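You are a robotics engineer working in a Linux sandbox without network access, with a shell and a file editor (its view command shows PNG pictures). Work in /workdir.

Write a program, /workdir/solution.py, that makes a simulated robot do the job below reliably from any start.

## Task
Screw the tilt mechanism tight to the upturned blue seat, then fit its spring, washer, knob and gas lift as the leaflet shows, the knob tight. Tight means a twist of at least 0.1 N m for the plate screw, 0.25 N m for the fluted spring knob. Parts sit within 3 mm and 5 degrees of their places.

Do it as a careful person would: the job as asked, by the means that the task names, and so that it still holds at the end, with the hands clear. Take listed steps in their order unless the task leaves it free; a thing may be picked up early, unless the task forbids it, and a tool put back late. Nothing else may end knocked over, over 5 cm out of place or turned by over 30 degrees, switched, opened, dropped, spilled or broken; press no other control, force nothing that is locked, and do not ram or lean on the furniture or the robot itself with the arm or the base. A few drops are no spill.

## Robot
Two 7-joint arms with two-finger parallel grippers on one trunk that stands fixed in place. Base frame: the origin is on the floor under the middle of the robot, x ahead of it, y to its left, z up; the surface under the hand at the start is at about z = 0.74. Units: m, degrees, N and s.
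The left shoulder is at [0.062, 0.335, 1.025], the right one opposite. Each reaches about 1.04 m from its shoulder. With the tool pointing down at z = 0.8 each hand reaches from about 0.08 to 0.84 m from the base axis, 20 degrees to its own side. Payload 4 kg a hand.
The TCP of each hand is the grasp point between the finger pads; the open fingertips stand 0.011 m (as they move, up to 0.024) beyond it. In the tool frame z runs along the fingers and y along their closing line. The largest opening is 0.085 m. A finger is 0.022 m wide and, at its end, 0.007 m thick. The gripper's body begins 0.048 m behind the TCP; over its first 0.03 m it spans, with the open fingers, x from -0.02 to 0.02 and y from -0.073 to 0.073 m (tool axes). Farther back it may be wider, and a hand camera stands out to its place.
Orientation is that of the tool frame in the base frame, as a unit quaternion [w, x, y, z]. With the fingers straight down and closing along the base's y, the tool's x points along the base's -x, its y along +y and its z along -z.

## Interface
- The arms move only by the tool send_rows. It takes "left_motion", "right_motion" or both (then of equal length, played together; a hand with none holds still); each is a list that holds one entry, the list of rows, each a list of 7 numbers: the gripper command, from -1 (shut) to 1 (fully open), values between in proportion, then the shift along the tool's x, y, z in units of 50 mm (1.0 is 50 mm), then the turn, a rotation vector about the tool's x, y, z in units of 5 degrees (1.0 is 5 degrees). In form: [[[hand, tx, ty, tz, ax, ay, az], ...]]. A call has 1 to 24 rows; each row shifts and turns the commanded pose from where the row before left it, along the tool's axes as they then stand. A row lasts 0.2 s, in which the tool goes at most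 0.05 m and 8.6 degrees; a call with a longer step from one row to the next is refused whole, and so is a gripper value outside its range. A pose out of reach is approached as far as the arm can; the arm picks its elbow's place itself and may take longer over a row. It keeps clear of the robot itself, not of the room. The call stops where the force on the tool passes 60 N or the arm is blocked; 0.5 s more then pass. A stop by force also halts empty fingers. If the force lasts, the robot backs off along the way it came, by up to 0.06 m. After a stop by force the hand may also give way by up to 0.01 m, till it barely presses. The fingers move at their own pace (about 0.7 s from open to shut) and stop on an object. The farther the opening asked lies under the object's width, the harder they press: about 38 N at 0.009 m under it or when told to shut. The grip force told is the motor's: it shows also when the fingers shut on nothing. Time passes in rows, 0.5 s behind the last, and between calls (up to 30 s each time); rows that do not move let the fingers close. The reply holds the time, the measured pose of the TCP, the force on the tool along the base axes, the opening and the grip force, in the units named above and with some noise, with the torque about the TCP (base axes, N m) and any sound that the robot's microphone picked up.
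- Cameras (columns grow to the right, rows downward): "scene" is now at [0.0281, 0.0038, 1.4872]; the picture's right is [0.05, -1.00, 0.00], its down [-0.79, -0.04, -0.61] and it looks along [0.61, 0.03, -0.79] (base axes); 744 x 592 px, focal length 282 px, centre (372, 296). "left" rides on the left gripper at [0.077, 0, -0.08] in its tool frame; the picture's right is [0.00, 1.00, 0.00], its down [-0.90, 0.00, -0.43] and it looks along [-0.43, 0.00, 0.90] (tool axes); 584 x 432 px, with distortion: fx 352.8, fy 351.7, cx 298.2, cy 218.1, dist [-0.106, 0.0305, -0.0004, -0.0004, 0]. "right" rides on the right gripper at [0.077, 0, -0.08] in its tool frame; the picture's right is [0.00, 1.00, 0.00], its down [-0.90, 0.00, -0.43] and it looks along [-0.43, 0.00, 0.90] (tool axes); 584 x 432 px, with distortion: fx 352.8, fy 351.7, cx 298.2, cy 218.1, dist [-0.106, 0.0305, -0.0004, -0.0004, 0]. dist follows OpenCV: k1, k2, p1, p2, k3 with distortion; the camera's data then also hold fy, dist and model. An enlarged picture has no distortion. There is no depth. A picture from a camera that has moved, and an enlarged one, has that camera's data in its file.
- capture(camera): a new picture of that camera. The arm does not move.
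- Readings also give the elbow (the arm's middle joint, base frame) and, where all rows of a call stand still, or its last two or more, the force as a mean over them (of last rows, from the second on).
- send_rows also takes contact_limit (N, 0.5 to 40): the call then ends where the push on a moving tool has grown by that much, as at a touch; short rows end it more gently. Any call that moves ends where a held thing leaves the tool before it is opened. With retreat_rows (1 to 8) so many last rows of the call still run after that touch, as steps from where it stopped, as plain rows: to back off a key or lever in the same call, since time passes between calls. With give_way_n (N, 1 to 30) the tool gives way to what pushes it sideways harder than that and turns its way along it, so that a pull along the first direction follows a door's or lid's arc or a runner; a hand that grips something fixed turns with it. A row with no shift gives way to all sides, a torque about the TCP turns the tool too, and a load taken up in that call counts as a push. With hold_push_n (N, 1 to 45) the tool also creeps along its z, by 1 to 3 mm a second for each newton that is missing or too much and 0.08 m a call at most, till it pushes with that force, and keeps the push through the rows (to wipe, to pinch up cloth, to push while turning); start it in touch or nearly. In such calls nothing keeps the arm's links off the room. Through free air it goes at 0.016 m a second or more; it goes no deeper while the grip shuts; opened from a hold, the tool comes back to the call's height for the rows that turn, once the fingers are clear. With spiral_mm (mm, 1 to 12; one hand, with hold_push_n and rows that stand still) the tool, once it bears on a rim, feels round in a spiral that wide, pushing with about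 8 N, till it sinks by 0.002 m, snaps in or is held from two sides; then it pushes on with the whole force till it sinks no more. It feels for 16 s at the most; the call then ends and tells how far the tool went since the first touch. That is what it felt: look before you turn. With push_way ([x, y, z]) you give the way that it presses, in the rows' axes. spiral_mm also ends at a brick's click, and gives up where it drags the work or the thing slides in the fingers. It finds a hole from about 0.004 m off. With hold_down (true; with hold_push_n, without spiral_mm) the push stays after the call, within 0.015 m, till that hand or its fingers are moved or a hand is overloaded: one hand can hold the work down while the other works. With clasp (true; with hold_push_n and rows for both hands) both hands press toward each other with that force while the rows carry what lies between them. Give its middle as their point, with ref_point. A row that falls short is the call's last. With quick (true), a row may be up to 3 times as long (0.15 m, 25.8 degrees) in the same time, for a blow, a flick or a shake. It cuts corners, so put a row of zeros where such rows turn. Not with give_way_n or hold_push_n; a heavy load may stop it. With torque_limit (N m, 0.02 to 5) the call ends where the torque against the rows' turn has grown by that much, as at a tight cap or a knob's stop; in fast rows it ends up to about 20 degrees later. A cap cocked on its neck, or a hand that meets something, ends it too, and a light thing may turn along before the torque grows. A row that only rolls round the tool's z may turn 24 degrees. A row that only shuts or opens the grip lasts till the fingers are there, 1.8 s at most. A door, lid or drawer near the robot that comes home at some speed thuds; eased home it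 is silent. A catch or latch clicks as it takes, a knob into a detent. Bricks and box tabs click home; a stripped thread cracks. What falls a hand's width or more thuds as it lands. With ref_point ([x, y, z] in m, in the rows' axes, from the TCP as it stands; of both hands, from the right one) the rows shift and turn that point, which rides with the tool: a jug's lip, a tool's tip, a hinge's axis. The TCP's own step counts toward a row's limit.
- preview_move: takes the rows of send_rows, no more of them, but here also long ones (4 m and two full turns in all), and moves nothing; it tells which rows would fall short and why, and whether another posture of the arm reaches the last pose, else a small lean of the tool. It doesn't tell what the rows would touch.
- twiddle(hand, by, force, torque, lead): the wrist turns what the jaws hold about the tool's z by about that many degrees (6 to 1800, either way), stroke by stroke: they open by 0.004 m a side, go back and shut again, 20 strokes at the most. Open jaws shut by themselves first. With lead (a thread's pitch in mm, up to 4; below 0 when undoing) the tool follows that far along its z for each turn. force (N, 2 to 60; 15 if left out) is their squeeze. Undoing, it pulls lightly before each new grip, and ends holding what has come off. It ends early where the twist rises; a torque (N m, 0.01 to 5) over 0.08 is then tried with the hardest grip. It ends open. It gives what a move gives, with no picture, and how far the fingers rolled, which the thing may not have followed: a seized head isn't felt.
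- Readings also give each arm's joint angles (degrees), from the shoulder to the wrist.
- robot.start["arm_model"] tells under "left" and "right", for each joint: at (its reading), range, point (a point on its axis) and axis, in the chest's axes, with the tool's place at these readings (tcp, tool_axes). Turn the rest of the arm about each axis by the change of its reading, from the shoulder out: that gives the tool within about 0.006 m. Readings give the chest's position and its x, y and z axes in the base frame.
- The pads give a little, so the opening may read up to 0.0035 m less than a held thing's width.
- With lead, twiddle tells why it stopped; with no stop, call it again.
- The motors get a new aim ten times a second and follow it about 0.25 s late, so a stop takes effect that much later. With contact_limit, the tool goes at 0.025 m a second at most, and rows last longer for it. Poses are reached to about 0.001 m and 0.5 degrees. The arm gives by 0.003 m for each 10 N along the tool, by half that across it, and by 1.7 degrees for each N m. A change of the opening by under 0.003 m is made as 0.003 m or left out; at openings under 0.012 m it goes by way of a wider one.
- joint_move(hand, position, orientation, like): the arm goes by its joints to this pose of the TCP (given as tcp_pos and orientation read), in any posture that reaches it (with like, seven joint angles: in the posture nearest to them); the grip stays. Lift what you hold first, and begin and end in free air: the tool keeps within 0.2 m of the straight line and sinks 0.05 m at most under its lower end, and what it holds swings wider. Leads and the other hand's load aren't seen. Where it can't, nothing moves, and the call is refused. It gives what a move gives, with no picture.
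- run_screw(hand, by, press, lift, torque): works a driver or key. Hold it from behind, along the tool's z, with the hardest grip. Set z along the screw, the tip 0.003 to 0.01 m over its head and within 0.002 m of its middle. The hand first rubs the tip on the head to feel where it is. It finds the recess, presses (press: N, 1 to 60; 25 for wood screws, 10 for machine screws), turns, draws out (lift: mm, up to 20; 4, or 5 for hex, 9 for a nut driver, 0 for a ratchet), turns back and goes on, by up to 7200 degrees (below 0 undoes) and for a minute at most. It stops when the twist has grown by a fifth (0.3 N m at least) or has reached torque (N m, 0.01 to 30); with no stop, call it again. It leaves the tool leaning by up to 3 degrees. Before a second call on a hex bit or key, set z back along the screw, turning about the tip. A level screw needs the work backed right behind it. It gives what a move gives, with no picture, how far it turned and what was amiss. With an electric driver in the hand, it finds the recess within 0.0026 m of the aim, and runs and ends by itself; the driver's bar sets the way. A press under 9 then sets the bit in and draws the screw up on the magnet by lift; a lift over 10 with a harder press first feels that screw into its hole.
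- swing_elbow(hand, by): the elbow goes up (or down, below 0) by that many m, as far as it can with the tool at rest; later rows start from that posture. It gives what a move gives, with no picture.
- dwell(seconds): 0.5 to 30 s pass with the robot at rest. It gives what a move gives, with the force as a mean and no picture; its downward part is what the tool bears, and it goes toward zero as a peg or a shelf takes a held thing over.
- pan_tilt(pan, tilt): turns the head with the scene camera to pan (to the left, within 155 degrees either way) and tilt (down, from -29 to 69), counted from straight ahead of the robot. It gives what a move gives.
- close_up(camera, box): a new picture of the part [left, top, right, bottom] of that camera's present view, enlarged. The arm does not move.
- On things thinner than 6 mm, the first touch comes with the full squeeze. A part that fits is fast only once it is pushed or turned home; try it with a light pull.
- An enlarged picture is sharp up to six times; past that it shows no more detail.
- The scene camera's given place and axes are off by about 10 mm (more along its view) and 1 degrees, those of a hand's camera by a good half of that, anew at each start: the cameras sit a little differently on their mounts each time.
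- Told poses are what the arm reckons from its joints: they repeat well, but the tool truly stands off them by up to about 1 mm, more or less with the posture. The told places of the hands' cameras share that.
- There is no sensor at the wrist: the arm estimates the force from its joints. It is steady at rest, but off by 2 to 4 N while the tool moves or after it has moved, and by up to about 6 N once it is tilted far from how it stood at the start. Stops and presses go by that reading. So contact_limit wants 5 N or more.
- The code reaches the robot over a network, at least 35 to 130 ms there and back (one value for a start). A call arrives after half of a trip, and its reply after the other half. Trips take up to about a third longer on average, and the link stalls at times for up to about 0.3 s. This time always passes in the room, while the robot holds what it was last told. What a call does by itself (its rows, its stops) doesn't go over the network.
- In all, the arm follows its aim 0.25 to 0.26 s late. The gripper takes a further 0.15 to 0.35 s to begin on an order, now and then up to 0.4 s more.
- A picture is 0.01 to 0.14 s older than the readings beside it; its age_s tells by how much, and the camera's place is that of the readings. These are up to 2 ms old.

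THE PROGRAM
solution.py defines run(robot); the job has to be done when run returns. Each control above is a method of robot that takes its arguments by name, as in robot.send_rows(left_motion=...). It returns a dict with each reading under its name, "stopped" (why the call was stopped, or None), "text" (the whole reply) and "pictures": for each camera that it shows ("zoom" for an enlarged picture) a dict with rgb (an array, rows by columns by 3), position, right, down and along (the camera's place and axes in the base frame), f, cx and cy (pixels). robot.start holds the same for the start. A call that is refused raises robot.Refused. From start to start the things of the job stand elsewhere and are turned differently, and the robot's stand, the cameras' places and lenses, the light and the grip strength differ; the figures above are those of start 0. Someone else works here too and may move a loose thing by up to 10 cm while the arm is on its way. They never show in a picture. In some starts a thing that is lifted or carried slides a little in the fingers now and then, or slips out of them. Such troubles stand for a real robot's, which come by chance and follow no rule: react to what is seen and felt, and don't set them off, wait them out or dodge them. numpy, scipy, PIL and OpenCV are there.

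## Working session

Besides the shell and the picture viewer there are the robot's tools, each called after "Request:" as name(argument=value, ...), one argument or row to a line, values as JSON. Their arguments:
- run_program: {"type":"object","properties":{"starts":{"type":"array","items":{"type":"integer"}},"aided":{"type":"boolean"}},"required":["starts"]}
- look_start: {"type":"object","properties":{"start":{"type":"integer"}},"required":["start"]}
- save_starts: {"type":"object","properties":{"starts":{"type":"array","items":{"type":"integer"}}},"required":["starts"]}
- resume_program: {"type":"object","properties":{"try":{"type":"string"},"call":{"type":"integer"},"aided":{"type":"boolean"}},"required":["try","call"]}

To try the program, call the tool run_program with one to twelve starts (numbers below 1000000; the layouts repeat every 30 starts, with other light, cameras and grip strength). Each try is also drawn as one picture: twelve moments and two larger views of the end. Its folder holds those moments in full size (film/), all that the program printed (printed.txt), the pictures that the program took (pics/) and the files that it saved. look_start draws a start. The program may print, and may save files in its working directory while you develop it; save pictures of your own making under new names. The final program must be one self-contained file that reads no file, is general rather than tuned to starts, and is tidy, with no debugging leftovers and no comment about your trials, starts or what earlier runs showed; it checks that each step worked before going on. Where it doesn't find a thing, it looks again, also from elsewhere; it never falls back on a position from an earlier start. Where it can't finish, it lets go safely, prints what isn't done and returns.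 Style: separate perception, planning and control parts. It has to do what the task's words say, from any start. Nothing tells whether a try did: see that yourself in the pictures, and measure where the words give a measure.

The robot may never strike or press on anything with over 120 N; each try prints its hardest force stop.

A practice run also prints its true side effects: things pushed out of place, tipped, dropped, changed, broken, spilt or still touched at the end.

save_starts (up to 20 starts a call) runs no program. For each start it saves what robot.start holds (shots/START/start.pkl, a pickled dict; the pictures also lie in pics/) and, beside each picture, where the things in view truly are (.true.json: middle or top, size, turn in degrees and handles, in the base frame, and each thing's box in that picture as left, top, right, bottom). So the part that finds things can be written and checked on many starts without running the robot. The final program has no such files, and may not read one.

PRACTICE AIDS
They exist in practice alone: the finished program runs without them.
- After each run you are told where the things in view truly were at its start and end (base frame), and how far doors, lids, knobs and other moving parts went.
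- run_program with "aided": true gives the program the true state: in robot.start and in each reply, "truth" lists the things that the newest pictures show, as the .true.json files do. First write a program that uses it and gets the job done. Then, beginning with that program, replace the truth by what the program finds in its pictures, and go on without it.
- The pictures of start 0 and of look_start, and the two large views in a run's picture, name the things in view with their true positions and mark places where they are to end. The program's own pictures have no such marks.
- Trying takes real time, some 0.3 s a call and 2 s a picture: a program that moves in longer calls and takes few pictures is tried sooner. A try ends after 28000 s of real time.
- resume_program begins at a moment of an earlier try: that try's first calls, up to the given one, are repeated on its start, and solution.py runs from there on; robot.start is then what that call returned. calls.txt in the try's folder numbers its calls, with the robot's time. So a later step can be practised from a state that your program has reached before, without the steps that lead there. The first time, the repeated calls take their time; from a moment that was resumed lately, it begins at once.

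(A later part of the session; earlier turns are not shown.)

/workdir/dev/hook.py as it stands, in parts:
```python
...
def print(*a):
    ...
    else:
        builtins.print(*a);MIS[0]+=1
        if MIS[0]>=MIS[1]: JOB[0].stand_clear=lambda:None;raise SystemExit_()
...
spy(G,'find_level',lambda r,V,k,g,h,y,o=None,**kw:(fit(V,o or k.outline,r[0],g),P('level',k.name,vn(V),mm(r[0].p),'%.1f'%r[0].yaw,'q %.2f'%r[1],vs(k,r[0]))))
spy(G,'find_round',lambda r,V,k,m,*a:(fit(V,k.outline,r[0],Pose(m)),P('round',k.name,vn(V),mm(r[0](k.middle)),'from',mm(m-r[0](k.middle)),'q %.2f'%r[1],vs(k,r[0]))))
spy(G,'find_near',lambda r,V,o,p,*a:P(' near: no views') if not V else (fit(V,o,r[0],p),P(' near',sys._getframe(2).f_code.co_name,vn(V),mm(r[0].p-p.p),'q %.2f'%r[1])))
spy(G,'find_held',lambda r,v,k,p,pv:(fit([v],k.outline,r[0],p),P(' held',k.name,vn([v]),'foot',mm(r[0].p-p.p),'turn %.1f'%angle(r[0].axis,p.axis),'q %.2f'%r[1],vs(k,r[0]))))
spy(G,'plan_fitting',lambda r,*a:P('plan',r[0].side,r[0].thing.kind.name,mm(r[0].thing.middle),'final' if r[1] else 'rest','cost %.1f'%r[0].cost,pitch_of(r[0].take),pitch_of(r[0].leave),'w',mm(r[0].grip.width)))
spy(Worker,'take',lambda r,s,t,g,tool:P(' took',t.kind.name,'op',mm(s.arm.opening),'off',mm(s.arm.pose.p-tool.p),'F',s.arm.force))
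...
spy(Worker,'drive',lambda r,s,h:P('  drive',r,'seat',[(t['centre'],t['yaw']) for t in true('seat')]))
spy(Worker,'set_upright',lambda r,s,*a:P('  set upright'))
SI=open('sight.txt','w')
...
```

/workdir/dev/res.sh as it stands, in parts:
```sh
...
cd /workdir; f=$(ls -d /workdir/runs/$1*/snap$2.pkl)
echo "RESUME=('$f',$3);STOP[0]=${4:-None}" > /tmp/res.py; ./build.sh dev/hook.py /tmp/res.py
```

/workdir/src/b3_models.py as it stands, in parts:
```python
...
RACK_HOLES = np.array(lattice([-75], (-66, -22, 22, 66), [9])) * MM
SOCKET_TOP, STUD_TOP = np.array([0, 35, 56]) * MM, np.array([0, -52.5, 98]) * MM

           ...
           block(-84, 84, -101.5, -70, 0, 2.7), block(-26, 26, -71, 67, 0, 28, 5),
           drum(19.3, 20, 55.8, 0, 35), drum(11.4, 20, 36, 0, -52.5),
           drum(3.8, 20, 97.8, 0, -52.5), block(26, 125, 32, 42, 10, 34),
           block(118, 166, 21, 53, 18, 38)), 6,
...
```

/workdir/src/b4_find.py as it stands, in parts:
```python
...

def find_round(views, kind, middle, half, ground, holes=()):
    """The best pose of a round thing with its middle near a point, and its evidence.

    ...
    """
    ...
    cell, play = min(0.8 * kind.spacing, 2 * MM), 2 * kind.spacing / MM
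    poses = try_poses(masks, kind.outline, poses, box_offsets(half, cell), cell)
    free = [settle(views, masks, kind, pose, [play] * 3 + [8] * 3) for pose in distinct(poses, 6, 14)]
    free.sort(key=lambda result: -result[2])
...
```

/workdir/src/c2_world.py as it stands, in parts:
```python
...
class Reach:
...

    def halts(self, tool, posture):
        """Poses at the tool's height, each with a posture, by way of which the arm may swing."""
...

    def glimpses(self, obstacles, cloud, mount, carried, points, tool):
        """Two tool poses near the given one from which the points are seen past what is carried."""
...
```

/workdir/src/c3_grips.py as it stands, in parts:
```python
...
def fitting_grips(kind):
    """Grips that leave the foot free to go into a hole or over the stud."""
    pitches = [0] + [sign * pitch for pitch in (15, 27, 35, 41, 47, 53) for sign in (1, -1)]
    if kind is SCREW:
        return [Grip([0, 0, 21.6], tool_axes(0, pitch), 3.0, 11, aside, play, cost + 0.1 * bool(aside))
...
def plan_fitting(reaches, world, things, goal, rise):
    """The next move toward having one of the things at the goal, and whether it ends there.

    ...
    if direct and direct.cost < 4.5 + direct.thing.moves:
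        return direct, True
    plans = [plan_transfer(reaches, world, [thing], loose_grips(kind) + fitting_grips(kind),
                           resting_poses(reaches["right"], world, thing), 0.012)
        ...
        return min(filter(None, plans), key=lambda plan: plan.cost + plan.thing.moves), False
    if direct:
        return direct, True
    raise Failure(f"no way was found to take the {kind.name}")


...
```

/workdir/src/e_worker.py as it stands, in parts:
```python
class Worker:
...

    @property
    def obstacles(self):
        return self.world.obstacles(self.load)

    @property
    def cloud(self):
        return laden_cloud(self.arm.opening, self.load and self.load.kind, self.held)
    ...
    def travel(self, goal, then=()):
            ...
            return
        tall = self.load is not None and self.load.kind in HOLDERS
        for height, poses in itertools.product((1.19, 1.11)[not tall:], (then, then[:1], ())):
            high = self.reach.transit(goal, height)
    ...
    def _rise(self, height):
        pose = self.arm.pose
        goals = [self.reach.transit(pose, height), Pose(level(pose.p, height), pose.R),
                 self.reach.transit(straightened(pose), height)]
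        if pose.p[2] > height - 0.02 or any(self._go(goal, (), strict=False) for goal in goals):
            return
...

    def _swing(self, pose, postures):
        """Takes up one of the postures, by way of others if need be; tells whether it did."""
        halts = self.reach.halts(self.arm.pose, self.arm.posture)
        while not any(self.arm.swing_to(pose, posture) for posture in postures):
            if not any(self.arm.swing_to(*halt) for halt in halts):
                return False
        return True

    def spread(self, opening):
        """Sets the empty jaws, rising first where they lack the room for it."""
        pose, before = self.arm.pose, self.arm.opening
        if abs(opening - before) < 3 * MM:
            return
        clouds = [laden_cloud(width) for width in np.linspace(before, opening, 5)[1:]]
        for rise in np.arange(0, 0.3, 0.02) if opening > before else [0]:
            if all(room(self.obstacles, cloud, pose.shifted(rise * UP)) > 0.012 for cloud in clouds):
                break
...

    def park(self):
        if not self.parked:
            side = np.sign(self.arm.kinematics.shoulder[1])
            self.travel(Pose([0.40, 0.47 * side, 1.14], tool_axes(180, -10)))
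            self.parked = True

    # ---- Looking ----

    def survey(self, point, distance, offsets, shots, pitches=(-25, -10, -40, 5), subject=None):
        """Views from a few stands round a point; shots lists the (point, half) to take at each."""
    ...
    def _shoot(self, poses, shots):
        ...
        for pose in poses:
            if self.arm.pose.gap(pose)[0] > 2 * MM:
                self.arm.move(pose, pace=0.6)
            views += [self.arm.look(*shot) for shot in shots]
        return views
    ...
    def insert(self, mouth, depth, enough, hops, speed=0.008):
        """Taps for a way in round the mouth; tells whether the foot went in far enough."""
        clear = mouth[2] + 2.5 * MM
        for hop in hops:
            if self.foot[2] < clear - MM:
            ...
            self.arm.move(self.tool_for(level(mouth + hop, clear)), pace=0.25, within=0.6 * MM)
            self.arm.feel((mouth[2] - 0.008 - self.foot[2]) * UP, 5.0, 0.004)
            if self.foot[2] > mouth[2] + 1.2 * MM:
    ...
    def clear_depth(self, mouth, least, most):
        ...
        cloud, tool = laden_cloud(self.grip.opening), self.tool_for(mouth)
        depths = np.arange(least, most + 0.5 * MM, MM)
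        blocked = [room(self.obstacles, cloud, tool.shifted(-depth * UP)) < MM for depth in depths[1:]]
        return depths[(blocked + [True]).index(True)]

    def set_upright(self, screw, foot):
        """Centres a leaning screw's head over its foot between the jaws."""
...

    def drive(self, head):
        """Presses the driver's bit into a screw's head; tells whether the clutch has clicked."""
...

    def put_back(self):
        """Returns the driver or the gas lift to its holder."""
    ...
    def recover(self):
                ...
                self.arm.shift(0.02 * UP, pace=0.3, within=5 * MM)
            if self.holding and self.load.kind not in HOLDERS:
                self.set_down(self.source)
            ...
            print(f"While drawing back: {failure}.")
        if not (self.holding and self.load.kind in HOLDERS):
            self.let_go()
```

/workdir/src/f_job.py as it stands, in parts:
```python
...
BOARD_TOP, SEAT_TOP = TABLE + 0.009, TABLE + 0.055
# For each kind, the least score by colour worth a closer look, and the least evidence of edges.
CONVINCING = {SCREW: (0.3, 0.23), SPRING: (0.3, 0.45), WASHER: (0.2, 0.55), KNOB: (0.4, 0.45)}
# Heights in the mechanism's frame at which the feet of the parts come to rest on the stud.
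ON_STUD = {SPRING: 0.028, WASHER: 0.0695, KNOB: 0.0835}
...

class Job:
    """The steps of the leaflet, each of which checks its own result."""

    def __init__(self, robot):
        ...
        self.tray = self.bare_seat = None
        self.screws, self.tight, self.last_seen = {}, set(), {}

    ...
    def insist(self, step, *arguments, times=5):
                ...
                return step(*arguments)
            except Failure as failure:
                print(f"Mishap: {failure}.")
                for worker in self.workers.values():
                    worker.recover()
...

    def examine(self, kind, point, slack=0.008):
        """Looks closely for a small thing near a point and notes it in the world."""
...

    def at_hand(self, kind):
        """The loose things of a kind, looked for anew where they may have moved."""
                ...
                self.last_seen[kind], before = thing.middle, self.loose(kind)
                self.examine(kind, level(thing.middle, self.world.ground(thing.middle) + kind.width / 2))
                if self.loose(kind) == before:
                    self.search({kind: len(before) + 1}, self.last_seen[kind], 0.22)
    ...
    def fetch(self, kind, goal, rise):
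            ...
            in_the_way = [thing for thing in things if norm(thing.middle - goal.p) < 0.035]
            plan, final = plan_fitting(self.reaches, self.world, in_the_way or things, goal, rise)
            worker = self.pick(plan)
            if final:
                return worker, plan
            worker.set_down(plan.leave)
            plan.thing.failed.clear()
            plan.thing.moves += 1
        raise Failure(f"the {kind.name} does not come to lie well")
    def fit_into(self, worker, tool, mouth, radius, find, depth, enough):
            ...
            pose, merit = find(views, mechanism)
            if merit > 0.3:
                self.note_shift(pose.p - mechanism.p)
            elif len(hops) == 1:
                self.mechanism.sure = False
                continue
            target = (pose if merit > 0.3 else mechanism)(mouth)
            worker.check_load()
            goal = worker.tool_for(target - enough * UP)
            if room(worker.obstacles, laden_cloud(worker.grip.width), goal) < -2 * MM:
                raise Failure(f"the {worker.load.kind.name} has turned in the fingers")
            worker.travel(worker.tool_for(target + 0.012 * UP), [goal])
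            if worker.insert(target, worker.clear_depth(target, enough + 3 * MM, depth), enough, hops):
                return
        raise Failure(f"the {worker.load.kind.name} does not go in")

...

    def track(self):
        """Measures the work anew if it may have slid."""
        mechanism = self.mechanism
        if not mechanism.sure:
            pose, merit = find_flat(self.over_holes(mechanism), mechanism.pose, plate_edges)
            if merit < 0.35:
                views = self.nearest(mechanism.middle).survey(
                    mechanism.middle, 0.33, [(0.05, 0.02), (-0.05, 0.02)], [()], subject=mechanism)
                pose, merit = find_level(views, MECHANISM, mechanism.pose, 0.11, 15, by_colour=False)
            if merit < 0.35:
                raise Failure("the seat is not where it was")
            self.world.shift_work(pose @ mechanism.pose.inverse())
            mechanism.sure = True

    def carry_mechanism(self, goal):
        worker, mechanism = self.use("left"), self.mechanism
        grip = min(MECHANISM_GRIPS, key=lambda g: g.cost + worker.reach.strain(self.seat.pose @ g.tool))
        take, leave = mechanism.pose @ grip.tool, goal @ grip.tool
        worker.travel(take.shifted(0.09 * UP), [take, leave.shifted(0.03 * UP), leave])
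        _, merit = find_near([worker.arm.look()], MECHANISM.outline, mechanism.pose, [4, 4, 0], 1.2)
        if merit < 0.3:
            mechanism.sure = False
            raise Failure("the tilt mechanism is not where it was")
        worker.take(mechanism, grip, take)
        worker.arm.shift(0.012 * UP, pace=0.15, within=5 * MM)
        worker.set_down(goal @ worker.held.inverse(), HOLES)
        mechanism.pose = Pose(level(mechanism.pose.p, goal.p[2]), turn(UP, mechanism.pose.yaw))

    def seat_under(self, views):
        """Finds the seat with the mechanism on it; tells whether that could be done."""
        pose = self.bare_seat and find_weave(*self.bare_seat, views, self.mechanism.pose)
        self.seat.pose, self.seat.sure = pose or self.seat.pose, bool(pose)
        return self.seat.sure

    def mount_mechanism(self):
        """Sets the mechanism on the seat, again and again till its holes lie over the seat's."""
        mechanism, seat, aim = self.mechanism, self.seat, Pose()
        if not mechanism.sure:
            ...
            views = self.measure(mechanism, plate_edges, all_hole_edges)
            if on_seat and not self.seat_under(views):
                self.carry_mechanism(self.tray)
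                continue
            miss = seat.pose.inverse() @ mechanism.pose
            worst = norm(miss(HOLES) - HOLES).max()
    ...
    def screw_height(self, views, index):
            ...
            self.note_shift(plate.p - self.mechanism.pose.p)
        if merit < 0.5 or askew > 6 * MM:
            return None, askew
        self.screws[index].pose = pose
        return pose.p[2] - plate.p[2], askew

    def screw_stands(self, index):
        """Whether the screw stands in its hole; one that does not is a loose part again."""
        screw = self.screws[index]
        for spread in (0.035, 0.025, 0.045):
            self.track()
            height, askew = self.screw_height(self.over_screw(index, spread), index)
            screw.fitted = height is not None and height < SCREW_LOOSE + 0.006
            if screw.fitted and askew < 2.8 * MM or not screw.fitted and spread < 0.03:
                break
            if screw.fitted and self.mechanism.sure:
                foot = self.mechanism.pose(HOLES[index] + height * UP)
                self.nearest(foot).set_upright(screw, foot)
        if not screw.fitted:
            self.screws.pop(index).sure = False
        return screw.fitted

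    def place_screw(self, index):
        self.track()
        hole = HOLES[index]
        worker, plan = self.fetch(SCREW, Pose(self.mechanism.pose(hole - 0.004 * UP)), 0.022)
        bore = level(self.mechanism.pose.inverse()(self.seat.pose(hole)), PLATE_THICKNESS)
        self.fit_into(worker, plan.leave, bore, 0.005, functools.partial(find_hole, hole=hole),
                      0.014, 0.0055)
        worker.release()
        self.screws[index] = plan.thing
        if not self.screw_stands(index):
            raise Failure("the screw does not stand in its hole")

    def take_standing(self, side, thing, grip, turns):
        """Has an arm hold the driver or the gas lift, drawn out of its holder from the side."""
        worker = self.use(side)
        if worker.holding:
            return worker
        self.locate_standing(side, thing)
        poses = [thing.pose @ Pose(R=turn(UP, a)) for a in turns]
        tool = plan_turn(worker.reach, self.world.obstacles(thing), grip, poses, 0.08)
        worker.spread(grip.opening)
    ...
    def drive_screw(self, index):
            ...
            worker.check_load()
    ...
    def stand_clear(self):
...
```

Request:
resume_program(
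  try="039_start21",
  call=306,
  aided=true,
)

```text
start 21: the program ran to its end; ended at 388 s after 20 calls; force stops 0; side effects: seat screw1 is still touched; picture: runs/043_start21/film.png
truly, at the start (base frame, m): blue task seat middle [0.648, 0.105, 0.767], turned -90.0 degrees; small tilt mechanism middle [0.608, 0.438, 0.798], turned -90.0 degrees; tilt spring middle [0.568, -0.16, 0.77], turned -90.0 degrees; spring washer middle [0.568, -0.28, 0.762], turned -90.0 degrees; short gas lift middle [0.753, 0.385, 0.871], turned -90.0 degrees; plate screw middle [0.503, -0.154, 0.761], turned -90.0 degrees; plate screw middle [0.641, -0.341, 0.744], turned -29.0 degrees; plate screw middle [0.535, -0.21, 0.753], turned -177.0 degrees; plate screw middle [0.497, -0.329, 0.744], turned -130.0 degrees; fluted spring knob middle [0.633, -0.22, 0.771], turned -90.0 degrees; knob board middle [0.578, -0.22, 0.753], turned -90.0 degrees; electric cross screwdriver middle [0.756, -0.178, 0.899], turned -90.0 degrees; cross screwdriver middle [0.757, -0.264, 0.841], turned -90.0 degrees; way bar (green end pushed in: it drives in; red: o middle [0.752, -0.178, 0.848], slid to 0.005 (shut -0.005, open 0.005)
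truly, at the end (base frame, m): blue task seat middle [0.648, 0.105, 0.767], turned -90.0 degrees; small tilt mechanism middle [0.688, 0.104, 0.844], turned -90.0 degrees; tilt spring middle [0.568, -0.16, 0.77], turned -90.0 degrees; spring washer middle [0.568, -0.28, 0.762], turned -90.0 degrees; short gas lift middle [0.753, 0.385, 0.871], turned -90.0 degrees; plate screw middle [0.575, 0.017, 0.795], turned -79.0 degrees; plate screw middle [0.5, 0.027, 1.081], turned 135.0 degrees; plate screw middle [0.497, -0.329, 0.744], turned -130.0 degrees; fluted spring knob middle [0.633, -0.22, 0.771], turned -90.0 degrees; electric cross screwdriver middle [0.756, -0.178, 0.899], turned -90.0 degrees; way bar (green end pushed in: it drives in; red: o middle [0.752, -0.178, 0.848], slid to 0.005 (shut -0.005, open 0.005); knob board middle [0.578, -0.22, 0.753], turned -90.0 degrees
truly, parts that move: way bar (green end pushed in: it drives in; red: o slides from -5 (shut) to 5 (open) mm: 5 at the start, 5 to 5 on the way, 5 at the end
[  0.  18.   5.  96. 116. -55.  37.] [ 0.61 -0.14  1.11] True [ -0.  19.   5.  96. 116. -55.  37.]
[ 25.  16. -23.  84.  16.  56. 159.] [0.49 0.02 1.11] False [ -0.  19.   5.  96. 116. -55.  37.]
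[  0.  18.   5.  96. 116. -55. -83.] [ 0.61 -0.14  1.11] True [  2.  18.   8.  96. 115. -56. -82.]
[  0.  18.   5.  96. 116. -55. 152.] [ 0.61 -0.14  1.11] False [  2.  18.   8.  96. 115. -56. -82.]
[  0.  18.   5.  96. 116.  30. -83.] [ 0.74 -0.52  1.24] False [  2.  18.   8.  96. 115. -56. -82.]
[  0.  18.   5.  96.  16. -55. -83.] [ 0.75 -0.31  1.43] True [ -0.  19.   5.  96.  16. -55. -82.]
[ 25.  16. -23.  84.  16.  56. 159.] [0.49 0.02 1.11] False [ -0.  19.   5.  96.  16. -55. -82.]
[  0.  18.   5.  96. 116. -55. -83.] [ 0.61 -0.14  1.11] True [  1.  18.   6.  96. 116. -55. -83.]
[  0.  18.   5.  96.  66. -55. -83.] [ 0.7  -0.14  1.3 ] True [ -0.  19.   5.  96.  66. -55. -83.]
[ 25.  16. -23.  84.  16.  56. 159.] [0.49 0.02 1.11] False [ -0.  19.   5.  96.  66. -55. -83.]
[  0.  18.   5.  96. 116. -55. -83.] [ 0.61 -0.14  1.11] True [  2.  18.   7.  96. 116. -55. -83.]
[  0.  18.   5.  96.  66.  30. -83.] [ 0.68 -0.52  1.12] False [  2.  18.   7.  96. 116. -55. -83.]
[  0.  18.   5.  96.  16.  55. -83.] [ 0.53 -0.44  1.  ] False [  2.  18.   7.  96. 116. -55. -83.]
[  6.  18.  -2.  93.  91. -27. -22.] [ 0.71 -0.1   1.21] True [  5.  18.  -3.  93.  92. -27. -23.]
[ 10.  18.  -5.  92.  78. -13.   8.] [ 0.73 -0.09  1.24] True [ 11.  18.  -3.  92.  78. -14.   8.]
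[13. 17. -9. 90. 66.  1. 38.] [ 0.73 -0.08  1.24] True [14. 17. -7. 90. 71. -0. 32.]
[ 16.  17. -12.  89.  53.  14.  68.] [ 0.71 -0.07  1.22] True [ 15.  17. -14.  89.  55.  15.  67.]
[ 19.  17. -16.  87.  41.  28.  99.] [ 0.67 -0.05  1.18] True [ 17.  17. -19.  87.  42.  29.  98.]
[ 22.  16. -19.  86.  28.  42. 129.] [ 0.59 -0.02  1.14] True [ 21.  16. -21.  86.  30.  42. 128.]
[ 25.  16. -23.  84.  16.  56. 159.] [0.49 0.02 1.11] True [ 24.  16. -25.  84.  17.  56. 158.]
```

```bash
cd /workdir; cp -r src old/v039; cat > /tmp/e1.py <<'E'
exec(open('/workdir/dev/sub.py').read())
M='src/b3_models.py';W='src/e_worker.py';J='src/f_job.py';R='src/c2_world.py';G='src/c3_grips.py'
sub(M,'np.array([0, 35, 56]) * MM, np.array([0, -52.5, 98]) * MM','np.array([0, 32.3, 56]) * MM, np.array([0, -53.6, 98]) * MM')
sub(M,'drum(19.3, 20, 55.8, 0, 35), drum(11.4, 20, 36, 0, -52.5)','drum(19.3, 20, 55.8, 0, 32.3), drum(11.4, 20, 36, 0, -53.6)')
sub(M,'97.8, 0, -52.5','97.8, 0, -53.6')
between(R,'    def halts(','    def glimpses(','''    def halts(self, start, goal):
        """Tool poses, each with its posture, in small steps from one posture to another."""
        count = int(np.degrees(np.abs(goal - start).max()) / 28) + 1
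        postures = np.linspace(start, goal, count + 1)[1:]
        return list(zip(map(Pose, *self.kinematics.forward(postures)[:2]), postures))

''')
between(W,'    def _swing(','    def spread(','''    def _swing(self, pose, postures):
        """Takes up one of the postures, in small steps if need be; tells whether it did."""
        if any(self.arm.swing_to(pose, posture) for posture in postures):
            return True
        for posture in postures:
            halts = self.reach.halts(self.arm.posture[0], posture)
            if (self._clear([self.arm.pose, *(halt for halt, _ in halts)], 0.028)
                    and all(self.arm.swing_to(*halt) for halt in halts)):
                return True
        return False

    def _clear(self, poses, gap):
        obstacles, cloud = self.obstacles, self.cloud
        return all(room(obstacles, cloud, pose) > gap for pose in between(poses, 0.01, 8))

''')
sub(W,'''    @property
    def holding(self):''','''    @property
    def tall_load(self):
        return self.holding and self.load.kind in HOLDERS

    @property
    def holding(self):''')
sub(W,'''        tall = self.load is not None and self.load.kind in HOLDERS
        for height, poses in itertools.product((1.19, 1.11)[not tall:], (then, then[:1], ())):''','''        for height, poses in itertools.product((1.19, 1.11)[not self.tall_load:], (then, then[:1], ())):''')
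sub(W,'''        goals = [self.reach.transit(pose, height), Pose(level(pose.p, height), pose.R),
                 self.reach.transit(straightened(pose), height)]
''','''        goals = [self.reach.transit(pose, height), Pose(level(pose.p, height), pose.R)]
        if not self.tall_load:
            goals.append(self.reach.transit(straightened(pose), height))
''')
between(W,'    def park(','    # ---- Looking','''    def park(self):
        """Goes out of the other arm's way; a tall load stays upright."""
        if not self.parked:
            side = np.sign(self.arm.kinematics.shoulder[1])
            self.travel(Pose([0.64, 0.52 * side, 1.16], tool_axes(-10 * side, 45)) if self.tall_load
                        else Pose([0.40, 0.47 * side, 1.14], tool_axes(180, -10)))
            self.parked = True

''')
sub(W,'''            if self.arm.pose.gap(pose)[0] > 2 * MM:
                self.arm.move(pose, pace=0.6)
''','''            if not self._clear([self.arm.pose, pose], 3 * MM):
                self.travel(pose)
            elif self.arm.pose.gap(pose)[0] > 2 * MM:
                self.arm.move(pose, pace=0.6)
''')
sub(W,'''        clear = mouth[2] + 2.5 * MM
''','''        clear, tapped = mouth[2] + 2.5 * MM, mouth[2] - min(depth, 0.008)
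''')
sub(W,'(mouth[2] - 0.008 - self.foot[2]) * UP','(tapped - self.foot[2]) * UP',0)
sub(W,'''        depths = np.arange(least, most + 0.5 * MM, MM)
        blocked = [room(self.obstacles, cloud, tool.shifted(-depth * UP)) < MM for depth in depths[1:]]
''','''        depths = np.arange(least, most + 0.25 * MM, 0.5 * MM)
        blocked = [room(self.obstacles, cloud, tool.shifted(-z * UP)) < 1.6 * MM for z in depths[1:]]
''')
between(W,'    def set_upright(','    def drive(','''    def reseat(self, screw, foot, rise):
        """Centres a screw's head over its foot between the jaws, and draws it up by a rise, if any."""
        grip = Grip([0, 0, 23.9 if rise else 21.6], tool_axes(0, 0), 3.0, 11, play=17)
        poses = [Pose(foot, turn(UP, bearing(screw.pose.p - foot) + a))
                 for a in (90, -90, 65, -65, 115, -115, 0, 180)]
        tool = plan_turn(self.reach, self.world.obstacles(screw), grip, poses, 0.035)
        self.spread(grip.opening)
        self.travel(tool.shifted(0.03 * UP), [tool])
        self.grip = grip
        self.arm.move(tool.shifted(0.008 * UP), pace=0.3, within=0.5 * MM)
        self.arm.feel(tool.p - self.arm.pose.p, 7, 0.005)
        self.arm.jaws(0 if rise else grip.width + 2.5 * MM)
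        if rise:
            self.arm.feel(rise * UP, 7, 0.004)
        self.release()

''')
sub(W,'''            if self.holding and self.load.kind not in HOLDERS:''','''            if self.holding and not self.tall_load:''')
sub(W,'''        if not (self.holding and self.load.kind in HOLDERS):''','''        if not self.tall_load:''')
sub(J,'if worker.holding and worker.load.kind in HOLDERS:','if worker.tall_load:')
sub(G,'''    pitches = [0] + [sign * pitch for pitch in (15, 27, 35, 41, 47, 53) for sign in (1, -1)]
''','''    pitches = [0] + [sign * pitch for pitch in (15, 25, 30, 35, 41, 47, 53) for sign in (1, -1)]
''')
# job
sub(J,'''# For each kind, the least score by colour worth a closer look, and the least evidence of edges.
CONVINCING = {SCREW: (0.3, 0.23), SPRING: (0.3, 0.45), WASHER: (0.2, 0.55), KNOB: (0.4, 0.45)}
''','''# The scores by colour that call for a closer look at once, and for want of anything better.
LIKELY, POSSIBLE = 0.7, 0.35
# For each kind, the least evidence of edges that convinces.
CONVINCING = {SCREW: 0.23, SPRING: 0.45, WASHER: 0.55, KNOB: 0.45}
''')
between(J,'    def examine(','    def at_hand(','''    def examine(self, kind, point, way=1):
        """Looks closely for a small thing near a point and notes it in the world."""
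        offsets = way * (0.04 + kind.radius) * np.array([[1, -0.2], [0, 1], [-1, -0.2]])
        for share in (1.0, 0.6, 0.3):
            try:
                views = self.nearest(point).survey(point, 0.13 + 2.5 * kind.radius, share * offsets,
                                                   [(point, kind.radius + 0.018)])
                break
            except Failure:
                continue
        else:
            return
        views = [view.without(self.world.screens(decoys=False)) for view in views]
        find = functools.partial(find_round, views, kind, ground=self.world.ground,
                                 holes=self.board.pose(RACK_HOLES) if kind is SCREW else ())
        pose, merit = find(point)
        if np.abs(pose(kind.middle) - point).max() > 0.006:
            pose, merit = max((pose, merit), find(pose(kind.middle)), key=lambda result: result[1])
        known = [norm(pose(kind.middle) - thing.middle) for thing in self.world.all(kind)]
        if merit > CONVINCING[kind] and min(known, default=1.0) > 0.005:
            self.world.add(kind, pose).sure = True

    def scan(self, stand, kinds):
        """What may be small things round a place: (score, kind, middle) for each."""
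        stand = level(stand, min(self.world.ground(stand), SEAT_TOP))
        tiles = [(stand + offset, 0.056) for offset in lattice((-0.045, 0.045), (-0.06, 0.06), [0])]
        try:
            views = self.nearest(stand).survey(stand + 0.02 * UP, 0.23, [(0, 0.015)], tiles)
        except Failure:
            return []
        views = [view.without(self.world.screens()) for view in views]
        places = grid(stand, 0.09, 0.12, 0.003)
        places[..., 2] = self.world.ground(places)
        return [(score, kind, pose(kind.middle)) for kind in kinds for pose, score in likely_poses(
            views, kind, places - (kind is SCREW) * 0.007 * UP, [np.eye(3)], 3 * LOOSE_PARTS[kind])]

    def search(self, wanted, near, farthest):
        """Scans the table outward from a point till all that is wanted has been found."""
        stands = grid(near, 0.42, 1.1, 0.14).reshape(-1, 3)
        local = self.seat.pose.inverse()(stands)
        stands = stands[(np.abs(local[:, 0] + 0.04) < 0.2) & (np.abs(local[:, 1] + 0.05) < 0.6)]
        sightings, tried = [], {kind: [] for kind in wanted}

        def missing():
            return [kind for kind, count in wanted.items() if len(self.loose(kind)) < count]

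        def follow_up(least):
            for score, kind, point in sorted(sightings, key=lambda s: (-s[1].radius, -s[0])):
                others = joined(*(t.shape for t in self.world.things if t.kind in LOOSE_PARTS))
                if (score > least and kind in missing() and distance(others, point) > 0.004
                        and all(norm(point - other) > 0.008 for other in tried[kind])):
                    tried[kind].append(point)
                    self.examine(kind, point)

        for stand in sorted(stands[norm(stands - near) < farthest], key=lambda s: norm(s - near)):
            if missing():
                sightings += self.scan(stand, missing())
                follow_up(LIKELY)
        follow_up(POSSIBLE)

''')
sub(J,'''                self.examine(kind, level(thing.middle, self.world.ground(thing.middle) + kind.width / 2))
''','''                self.examine(kind, level(thing.middle, self.world.ground(thing.middle) + kind.width / 2),
                             (-1) ** len(thing.failed))
''')
sub(J,'''            plan, final = plan_fitting(self.reaches, self.world, in_the_way or things, goal, rise)
''','''            plan, final = plan_fitting(self.reaches, self.world, in_the_way or things, goal, rise)
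            if plan is None:
                for thing in things:
                    thing.sure = False
                    thing.failed.append(None)
                raise Failure(f"no way was found to take the {kind.name}")
''')
sub(G,'''    if direct:
        return direct, True
    raise Failure(f"no way was found to take the {kind.name}")
''','''    return direct, True
''')
sub(G,'''at the goal, and whether it ends there.''','''at the goal (or None), and whether it is the last.''')
sub(J,'''            if merit > 0.3:
                self.note_shift(pose.p - mechanism.p)
            elif len(hops) == 1:
                self.mechanism.sure = False
                continue
            target = (pose if merit > 0.3 else mechanism)(mouth)
''','''            if merit > 0.45:
                self.note_shift(pose.p - mechanism.p)
            elif len(hops) == 1:
                self.mechanism.sure = False
                continue
            target = (pose if merit > 0.35 else mechanism)(mouth)
''')
sub(J,'goal) < -2 * MM:','goal) < 0:')
sub(J,'''            if worker.insert(target, worker.clear_depth(target, enough + 3 * MM, depth), enough, hops):
                return
''','''            if worker.insert(target, worker.clear_depth(target, enough + 1.5 * MM, depth), enough, hops):
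                return
            self.mechanism.sure &= len(hops) == 1
''')
between(J,'    def track(','    def seat_under(','''    def track(self):
        """Measures the work anew if it may have slid; only two screws tie the mechanism to the seat."""
        mechanism = self.mechanism
        if mechanism.sure:
            return
        pose, merit = find_flat(self.over_holes(mechanism), mechanism.pose, plate_edges)
        if merit < 0.55:
            views = self.nearest(mechanism.middle).survey(
                mechanism.middle, 0.33, [(0.05, 0.02), (-0.05, 0.02)], [()], subject=mechanism)
            pose, merit = find_level(views, MECHANISM, mechanism.pose, 0.11, 15, by_colour=False)
        if len(self.screws) < 2 and (merit < 0.42 or norm(pose(HOLES) - mechanism.pose(HOLES)).max() > 0.004):
            mechanism.fitted = False
            raise Failure("the mechanism has slid")
        if merit < 0.35:
            raise Failure("the seat is not where it was")
        self.world.shift_work(pose @ mechanism.pose.inverse())
        mechanism.sure = True

    def carry_mechanism(self, goal):
        """Lifts the mechanism to the goal, or swings it there round a screw that stands in it."""
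        worker, mechanism = self.use("left"), self.mechanism
        grip = min(MECHANISM_GRIPS, key=lambda g: g.cost + worker.reach.strain(self.seat.pose @ g.tool))
        take, leave = mechanism.pose @ grip.tool, goal @ grip.tool
        worker.travel(take.shifted(0.09 * UP), [take, leave.shifted(0.03 * UP), leave])
        _, merit = find_near([worker.arm.look()], MECHANISM.outline, mechanism.pose, [4, 4, 0], 1.2)
        if merit < 0.3:
            mechanism.sure = False
            raise Failure("the tilt mechanism is not where it was")
        worker.take(mechanism, grip, take)
        if self.screws:
            worker.slide(goal, HOLES[min(self.screws)])
        else:
            worker.arm.shift(0.012 * UP, pace=0.15, within=5 * MM)
            worker.set_down(goal @ worker.held.inverse(), HOLES)
        mechanism.pose = Pose(level(mechanism.pose.p, goal.p[2]), turn(UP, mechanism.pose.yaw))

''')
sub(W,'''    def put_back(self):''','''    def slide(self, goal, pivot):
        """Slides the load to the goal while it turns about one of its points, and lets go."""
        start = self.arm.pose @ self.held @ Pose(pivot)
        end = Pose(level(goal(pivot), start.p[2]), goal.R)
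        tool = start.inverse() @ self.arm.pose
        self.arm.move(*(pose @ tool for pose in list(between([start, end], 0.01, 3))[1:]),
                      pace=0.15, within=0.5 * MM, contact_limit=20)
        self.release()

    def put_back(self):''')
sub(J,'''            if on_seat and not self.seat_under(views):
                self.carry_mechanism(self.tray)
                continue
''','''            if on_seat and not self.seat_under(views):
                self.carry_mechanism(seat.pose if self.screws else self.tray)
                continue
''')
sub(J,'''        if merit < 0.5 or askew > 6 * MM:
            return None, askew
''','''        if merit < 0.5 or askew > 6 * MM:
            self.mechanism.sure = False
            return None, askew
''')
sub(J,'''        if merit < 0.35:
            plate = self.mechanism.pose
''','''        if merit < 0.35:
            plate = self.mechanism.pose
            self.mechanism.sure &= len(self.screws) == len(HOLES)
''')
between(J,'    def screw_stands(','    def take_standing(','''    def screw_stands(self, index):
        """Whether the screw stands on its thread; one that is not in its hole is a loose part again."""
        screw, unseen = self.screws[index], 0
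        for spread in (0.035, 0.025, 0.045, 0.035):
            self.track()
            height, askew = self.screw_height(self.over_screw(index, spread), index)
            screw.fitted = height is not None and height < SCREW_LOOSE + 0.006
            unseen += not screw.fitted
            if unseen == 2:
                break
            if screw.fitted and self.mechanism.sure:
                sunk = index not in self.driven and height < SCREW_LOOSE - 0.003
                if askew < 2.8 * MM and not sunk:
                    break
                foot = self.mechanism.pose(HOLES[index] + (SCREW_TIGHT if sunk else height) * UP)
                self.nearest(foot).reseat(screw, foot, sunk * (SCREW_LOOSE - SCREW_TIGHT + MM))
        if not screw.fitted:
            self.screws.pop(index).sure = False
        return screw.fitted

    def place_screw(self, index):
        if not self.mechanism.fitted:
            self.mount_mechanism()
        self.track()
        if index not in self.screws:
            hole = HOLES[index]
            worker, plan = self.fetch(SCREW, Pose(self.mechanism.pose(hole - 0.006 * UP)), 0.024)
            bore = level(self.mechanism.pose.inverse()(self.seat.pose(hole)), PLATE_THICKNESS)
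            self.fit_into(worker, plan.leave, bore, 0.005, functools.partial(find_hole, hole=hole),
                          0.014, 0.0055)
            worker.release()
            self.screws[index], plan.thing.fitted = plan.thing, True
            plan.thing.pose = Pose(self.mechanism.pose(hole + SCREW_LOOSE * UP))
        if not self.screw_stands(index):
            raise Failure("the screw does not stand in its hole")

''')
sub(J,'''self.screws, self.tight, self.last_seen = {}, set(), {}''','''self.screws, self.driven, self.tight, self.last_seen = {}, set(), set(), {}''')
sub(J,'''            clicked = worker.drive(''','''            self.driven.add(index)
            clicked = worker.drive(''')
sub(J,'''            except Failure as failure:
                print(f"Mishap: {failure}.")
''','''            except MISHAPS as failure:
                print(f"Mishap: {failure}.")
                if self.mechanism and self.mechanism.fitted:
                    self.mechanism.sure = False
''')
sub(J,'''                except Failure as failure:
                    print(f"While drawing''','''                except MISHAPS as failure:
                    print(f"While drawing''')
sub(J,'''    except Failure as failure:
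        print(f"Gave up''','''    except MISHAPS as failure:
        print(f"Gave up''')
sub(J,'''

class Job:''','''# A fit that breaks down on a bad picture is a mishap like any other.
MISHAPS = (Failure, ArithmeticError, LookupError, ValueError)


class Job:''')
F='src/b4_find.py'
sub(F,'def find_round(views, kind, middle, half, ground, holes=()):','def find_round(views, kind, middle, ground, holes=()):')
sub(F,'box_offsets(half, cell), cell)\n    free','box_offsets([0.008, 0.008, 0.012], cell), cell)\n    free')
H='dev/hook.py'
sub(H,"lambda r,V,k,m,*a:(fit(V,k.outline,r[0],Pose(m))","lambda r,V,k,m,*a,**kw:(fit(V,k.outline,r[0],Pose(m))")
sub(H,"spy(Worker,'set_upright',lambda r,s,*a:P('  set upright'))","spy(Worker,'reseat',lambda r,s,t,f,rise:P('  reseat (upright) rise',rise))")
sub(H,"lambda r,*a:P('plan',r[0].side","lambda r,*a:r[0] and P('plan',r[0].side")
sub(H,"        builtins.print(*a);MIS[0]+=1","        e=sys.exc_info()[1]\n        if e and not isinstance(e,Failure): P(traceback.format_exc())\n        builtins.print(*a);MIS[0]+=1")
E
python3 /tmp/e1.py && ./build.sh dev/hook.py; sed -n 70,140p dev/dry.py | cut -c1-220; cat dev/dryall.sh
```

```text
2752 solution.py
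            if H and want>H[2]+.001:
                if H[0].kind is KNOB and H[0].pose.p[2]>.86: s.torque=0
                s.hold[h]=H=None
            if not H and want<s.op[h]-.002:
                t=min(TRUE[1:3]+TRUE[4:],key=lambda t:distance(t.shape,s.pose[h](np.array([[a,0,b] for a in(-.008,0,.008) for b in(0,.01,.018)]))).min())
                loc=s.pose[h].inverse()(t.pose(skin(t.kind.shape,.002 if t.kind.radius<.05 else .005)));pr=pad_rear(max(want,t.kind.width))
                loc=loc[(np.abs(loc[:,0])<.011)&(loc[:,2]>pr)&(loc[:,2]<pr+PAD_LENGTH)&(np.abs(loc[:,1])<s.op[h]/2+.001)]
                if len(loc):
                    wd=0.058 if t.kind is MECHANISM else np.ptp(loc[:,1])
                    if wd>want: s.hold[h]=H=(t,s.pose[h].inverse()@t.pose,wd)
                    if t.kind is KNOB and t.pose.p[2]>.86: s.strokes+=1;s.torque=1.0*(s.strokes>3)
            s.op[h]=H[2] if H else want
            new=s.pose[h]@x;q,c=s.follow(h,s.q[h],[s.pose[h],new])
            if not c: builtins.print('  !! short',h,new.p,np.degrees(q));break
            if H and 'contact_limit' in k and new.p[2]<s.pose[h].p[2]:
                t=H[0];p=new@H[1];w=World();w.things=[u for u in TRUE if u is not t];m=TRUE[1].pose;rest=None
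                low=p(t.kind.skin);low=low[low[:,2].argmin()]
                rest={MECHANISM:height_at(TRUE[0].shape,p.p)+.0003,DRIVER:.746 if p.p[1]<TRUE[0].pose.p[1]-.2 else .80,GAS_LIFT:.823}.get(t.kind)
                if rest is None: rest=.795+ON_STUD[t.kind] if t.kind in ON_STUD and norm((p.p-m(STUD_TOP))[:2])<.004 else .783 if t.kind is SCREW and norm((m(HOLES)-p.p)[:,:2]).min()<.003 else w.ground(low)
                if low[2]<rest: new=new.shifted((rest-low[2])*UP);stopped='touch'
            s.q[h],s.pose[h]=q,new
            if H: H[0].pose=new@H[1]
            if stopped: break
        if 'hold_push_n' in k and H and H[0].kind is DRIVER: nearest_true(SCREW,H[0].pose.p).tight=1
        if 'torque_limit' in k and s.torque: stopped='torque'
        return s.reply(stopped,'heard: click' if 'hold_push_n' in k else '')
    def joint_move(s,hand,position,orientation,like):
        s.q[hand]=np.radians(like)[None];s.pose[hand]=Pose(position,Rotation.from_quat(np.roll(orientation,-1)).as_matrix());s.t+=5;s.jm+=1
        if s.hold[hand]: s.hold[hand][0].pose=s.pose[hand]@s.hold[hand][1]
        return s.reply()
    def dwell(s,seconds): s.t+=seconds;return s.reply()
    def pic(s,camera):
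        if camera=='scene': return ST['pictures']['scene']
        c=s.pose[camera]@MOUNT
        return dict(rgb=NOISE,position=c.p,right=c.R[:,0],down=c.R[:,1],along=c.R[:,2],f=352.*NOISE.shape[1]/584,cx=NOISE.shape[1]/2,cy=NOISE.shape[0]/2)
    def capture(s,camera): s.pics+=1;return dict(s.reply(),pictures={camera:s.pic(camera)})
    def close_up(s,camera,box): s.pics+=1;s.n+=1;return dict(pictures={'zoom':s.pic(camera)},text='')
NOISE=np.random.default_rng(0).integers(60,90,(432,584,3) if REAL else (22,30,3)).astype(np.uint8)
G=globals();robot=Fake()
def stub(name,f):
    real=G[name]
    def g(*a,**k):
        if REAL: real(*a,**k)
        return f(*a,**k)
    G[name]=g
exec(open('/workdir/dev/dry_stubs.py').read())
def print(*a):
    if VERB or not str(a[0]).startswith('Done'): builtins.print(S,*a,'[t=%d n=%d cpu=%d]'%(robot.t,robot.n,time.process_time()),flush=True)
_pf=plan_fitting
def plan_fitting(*a):
    r=_pf(*a)
    if VERB: print('  plan',r[0].side,r[0].thing.kind.name,round(r[0].thing.pose.tilt),r[1],round(r[0].cost,1),'w',round(r[0].grip.width*1000))
    return r
if '-p' in sys.argv:
    import cProfile,pstats;cProfile.run('run(robot)','/tmp/prof');pstats.Stats('/tmp/prof').sort_stats('cumtime').print_stats(32)
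else: run(robot)
print('END pics',robot.pics,'joint moves',robot.jm)
#!/bin/bash
cd /workdir; rm -f /tmp/dry/*; L=${@:-0 1 2 3 4 5 6 7 8 9 10 11 12 13 15 16 17 18 19 20 21 22 23 24 25 26 27 28 29}
echo $L | tr ' ' '\n' | xargs -P2 -I{} sh -c 'timeout 200 python3 dev/dry.py {} -v > /tmp/dry/{}.txt 2>&1'
cd /tmp/dry; for f in $(ls | sort -n); do grep -v "Done\|plan \|^  File\|^    [a-z~^]" $f | cut -c1-150 | awk '!s[substr($0,1,40)]++' | head -4; done
```

```bash
cd /workdir; ls; ls src dev; wc -l src/*; cat build.sh
```

```text
__pycache__
build.sh
dev
old
pics
runs
shots
solution.py
src
start0
tab.py
dev:
ba.py
base.py
cache_0.pkl
cache_13.pkl
cache_19.pkl
cache_20.pkl
cache_23.pkl
cache_25.pkl
cache_28.pkl
cache_3.pkl
cache_7.pkl
cache_9.pkl
cal.pkl
cal.py
cal2.py
cal3.py
cal4.py
cal5.py
ctl0.py
d1.py
d2.py
d3.py
d4.py
dry.py
dry_stubs.py
dryall.sh
e1.py
e10.py
e2.py
e3.py
e4.py
e5.py
e6.py
e7.py
e8.py
e9.py
env.py
fits.py
g1.py
g2.py
g3.py
g4.py
g5.py
hook.py
j1.py
j2.py
j3.py
k2.py
kin.py
lay_0.pkl
lay_1.pkl
lay_10.pkl
lay_11.pkl
lay_12.pkl
lay_13.pkl
lay_15.pkl
lay_16.pkl
lay_17.pkl
lay_18.pkl
lay_19.pkl
lay_2.pkl
lay_20.pkl
lay_21.pkl
lay_22.pkl
lay_23.pkl
lay_24.pkl
lay_25.pkl
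lay_26.pkl
lay_27.pkl
lay_28.pkl
lay_29.pkl
lay_3.pkl
lay_4.pkl
lay_5.pkl
lay_6.pkl
lay_7.pkl
lay_8.pkl
lay_9.pkl
m1.py
n1.py
n2.py
n3.py
n4.py
o.sh
p0.py
p1.py
p2.py
p3.py
p4.py
p5.py
p6.py
p7.py
q0.py
q1.py
q2.py
res.sh
s22.py
screws.pkl
sheet.py
snap.py
sub.py
sum.sh
t1.py
views010.pkl
w1.py
w2.py
world.py
x1.py
x2.py

src:
a1_geometry.py
a2_shapes.py
b1_view.py
b2_calibrate.py
b3_models.py
b4_find.py
c1_kin.py
c2_world.py
c3_grips.py
d_control.py
e_worker.py
f_job.py
   222 src/a1_geometry.py
    31 src/a2_shapes.py
   255 src/b1_view.py
    44 src/b2_calibrate.py
   203 src/b3_models.py
   303 src/b4_find.py
    93 src/c1_kin.py
   221 src/c2_world.py
   179 src/c3_grips.py
   179 src/d_control.py
   348 src/e_worker.py
   556 src/f_job.py
  2634 total
#!/bin/bash
# usage: build.sh [extra files...]
cd /workdir; cat src/[a-z]*.py "$@" > solution.py; python3 -m py_compile solution.py && wc -l solution.py
```

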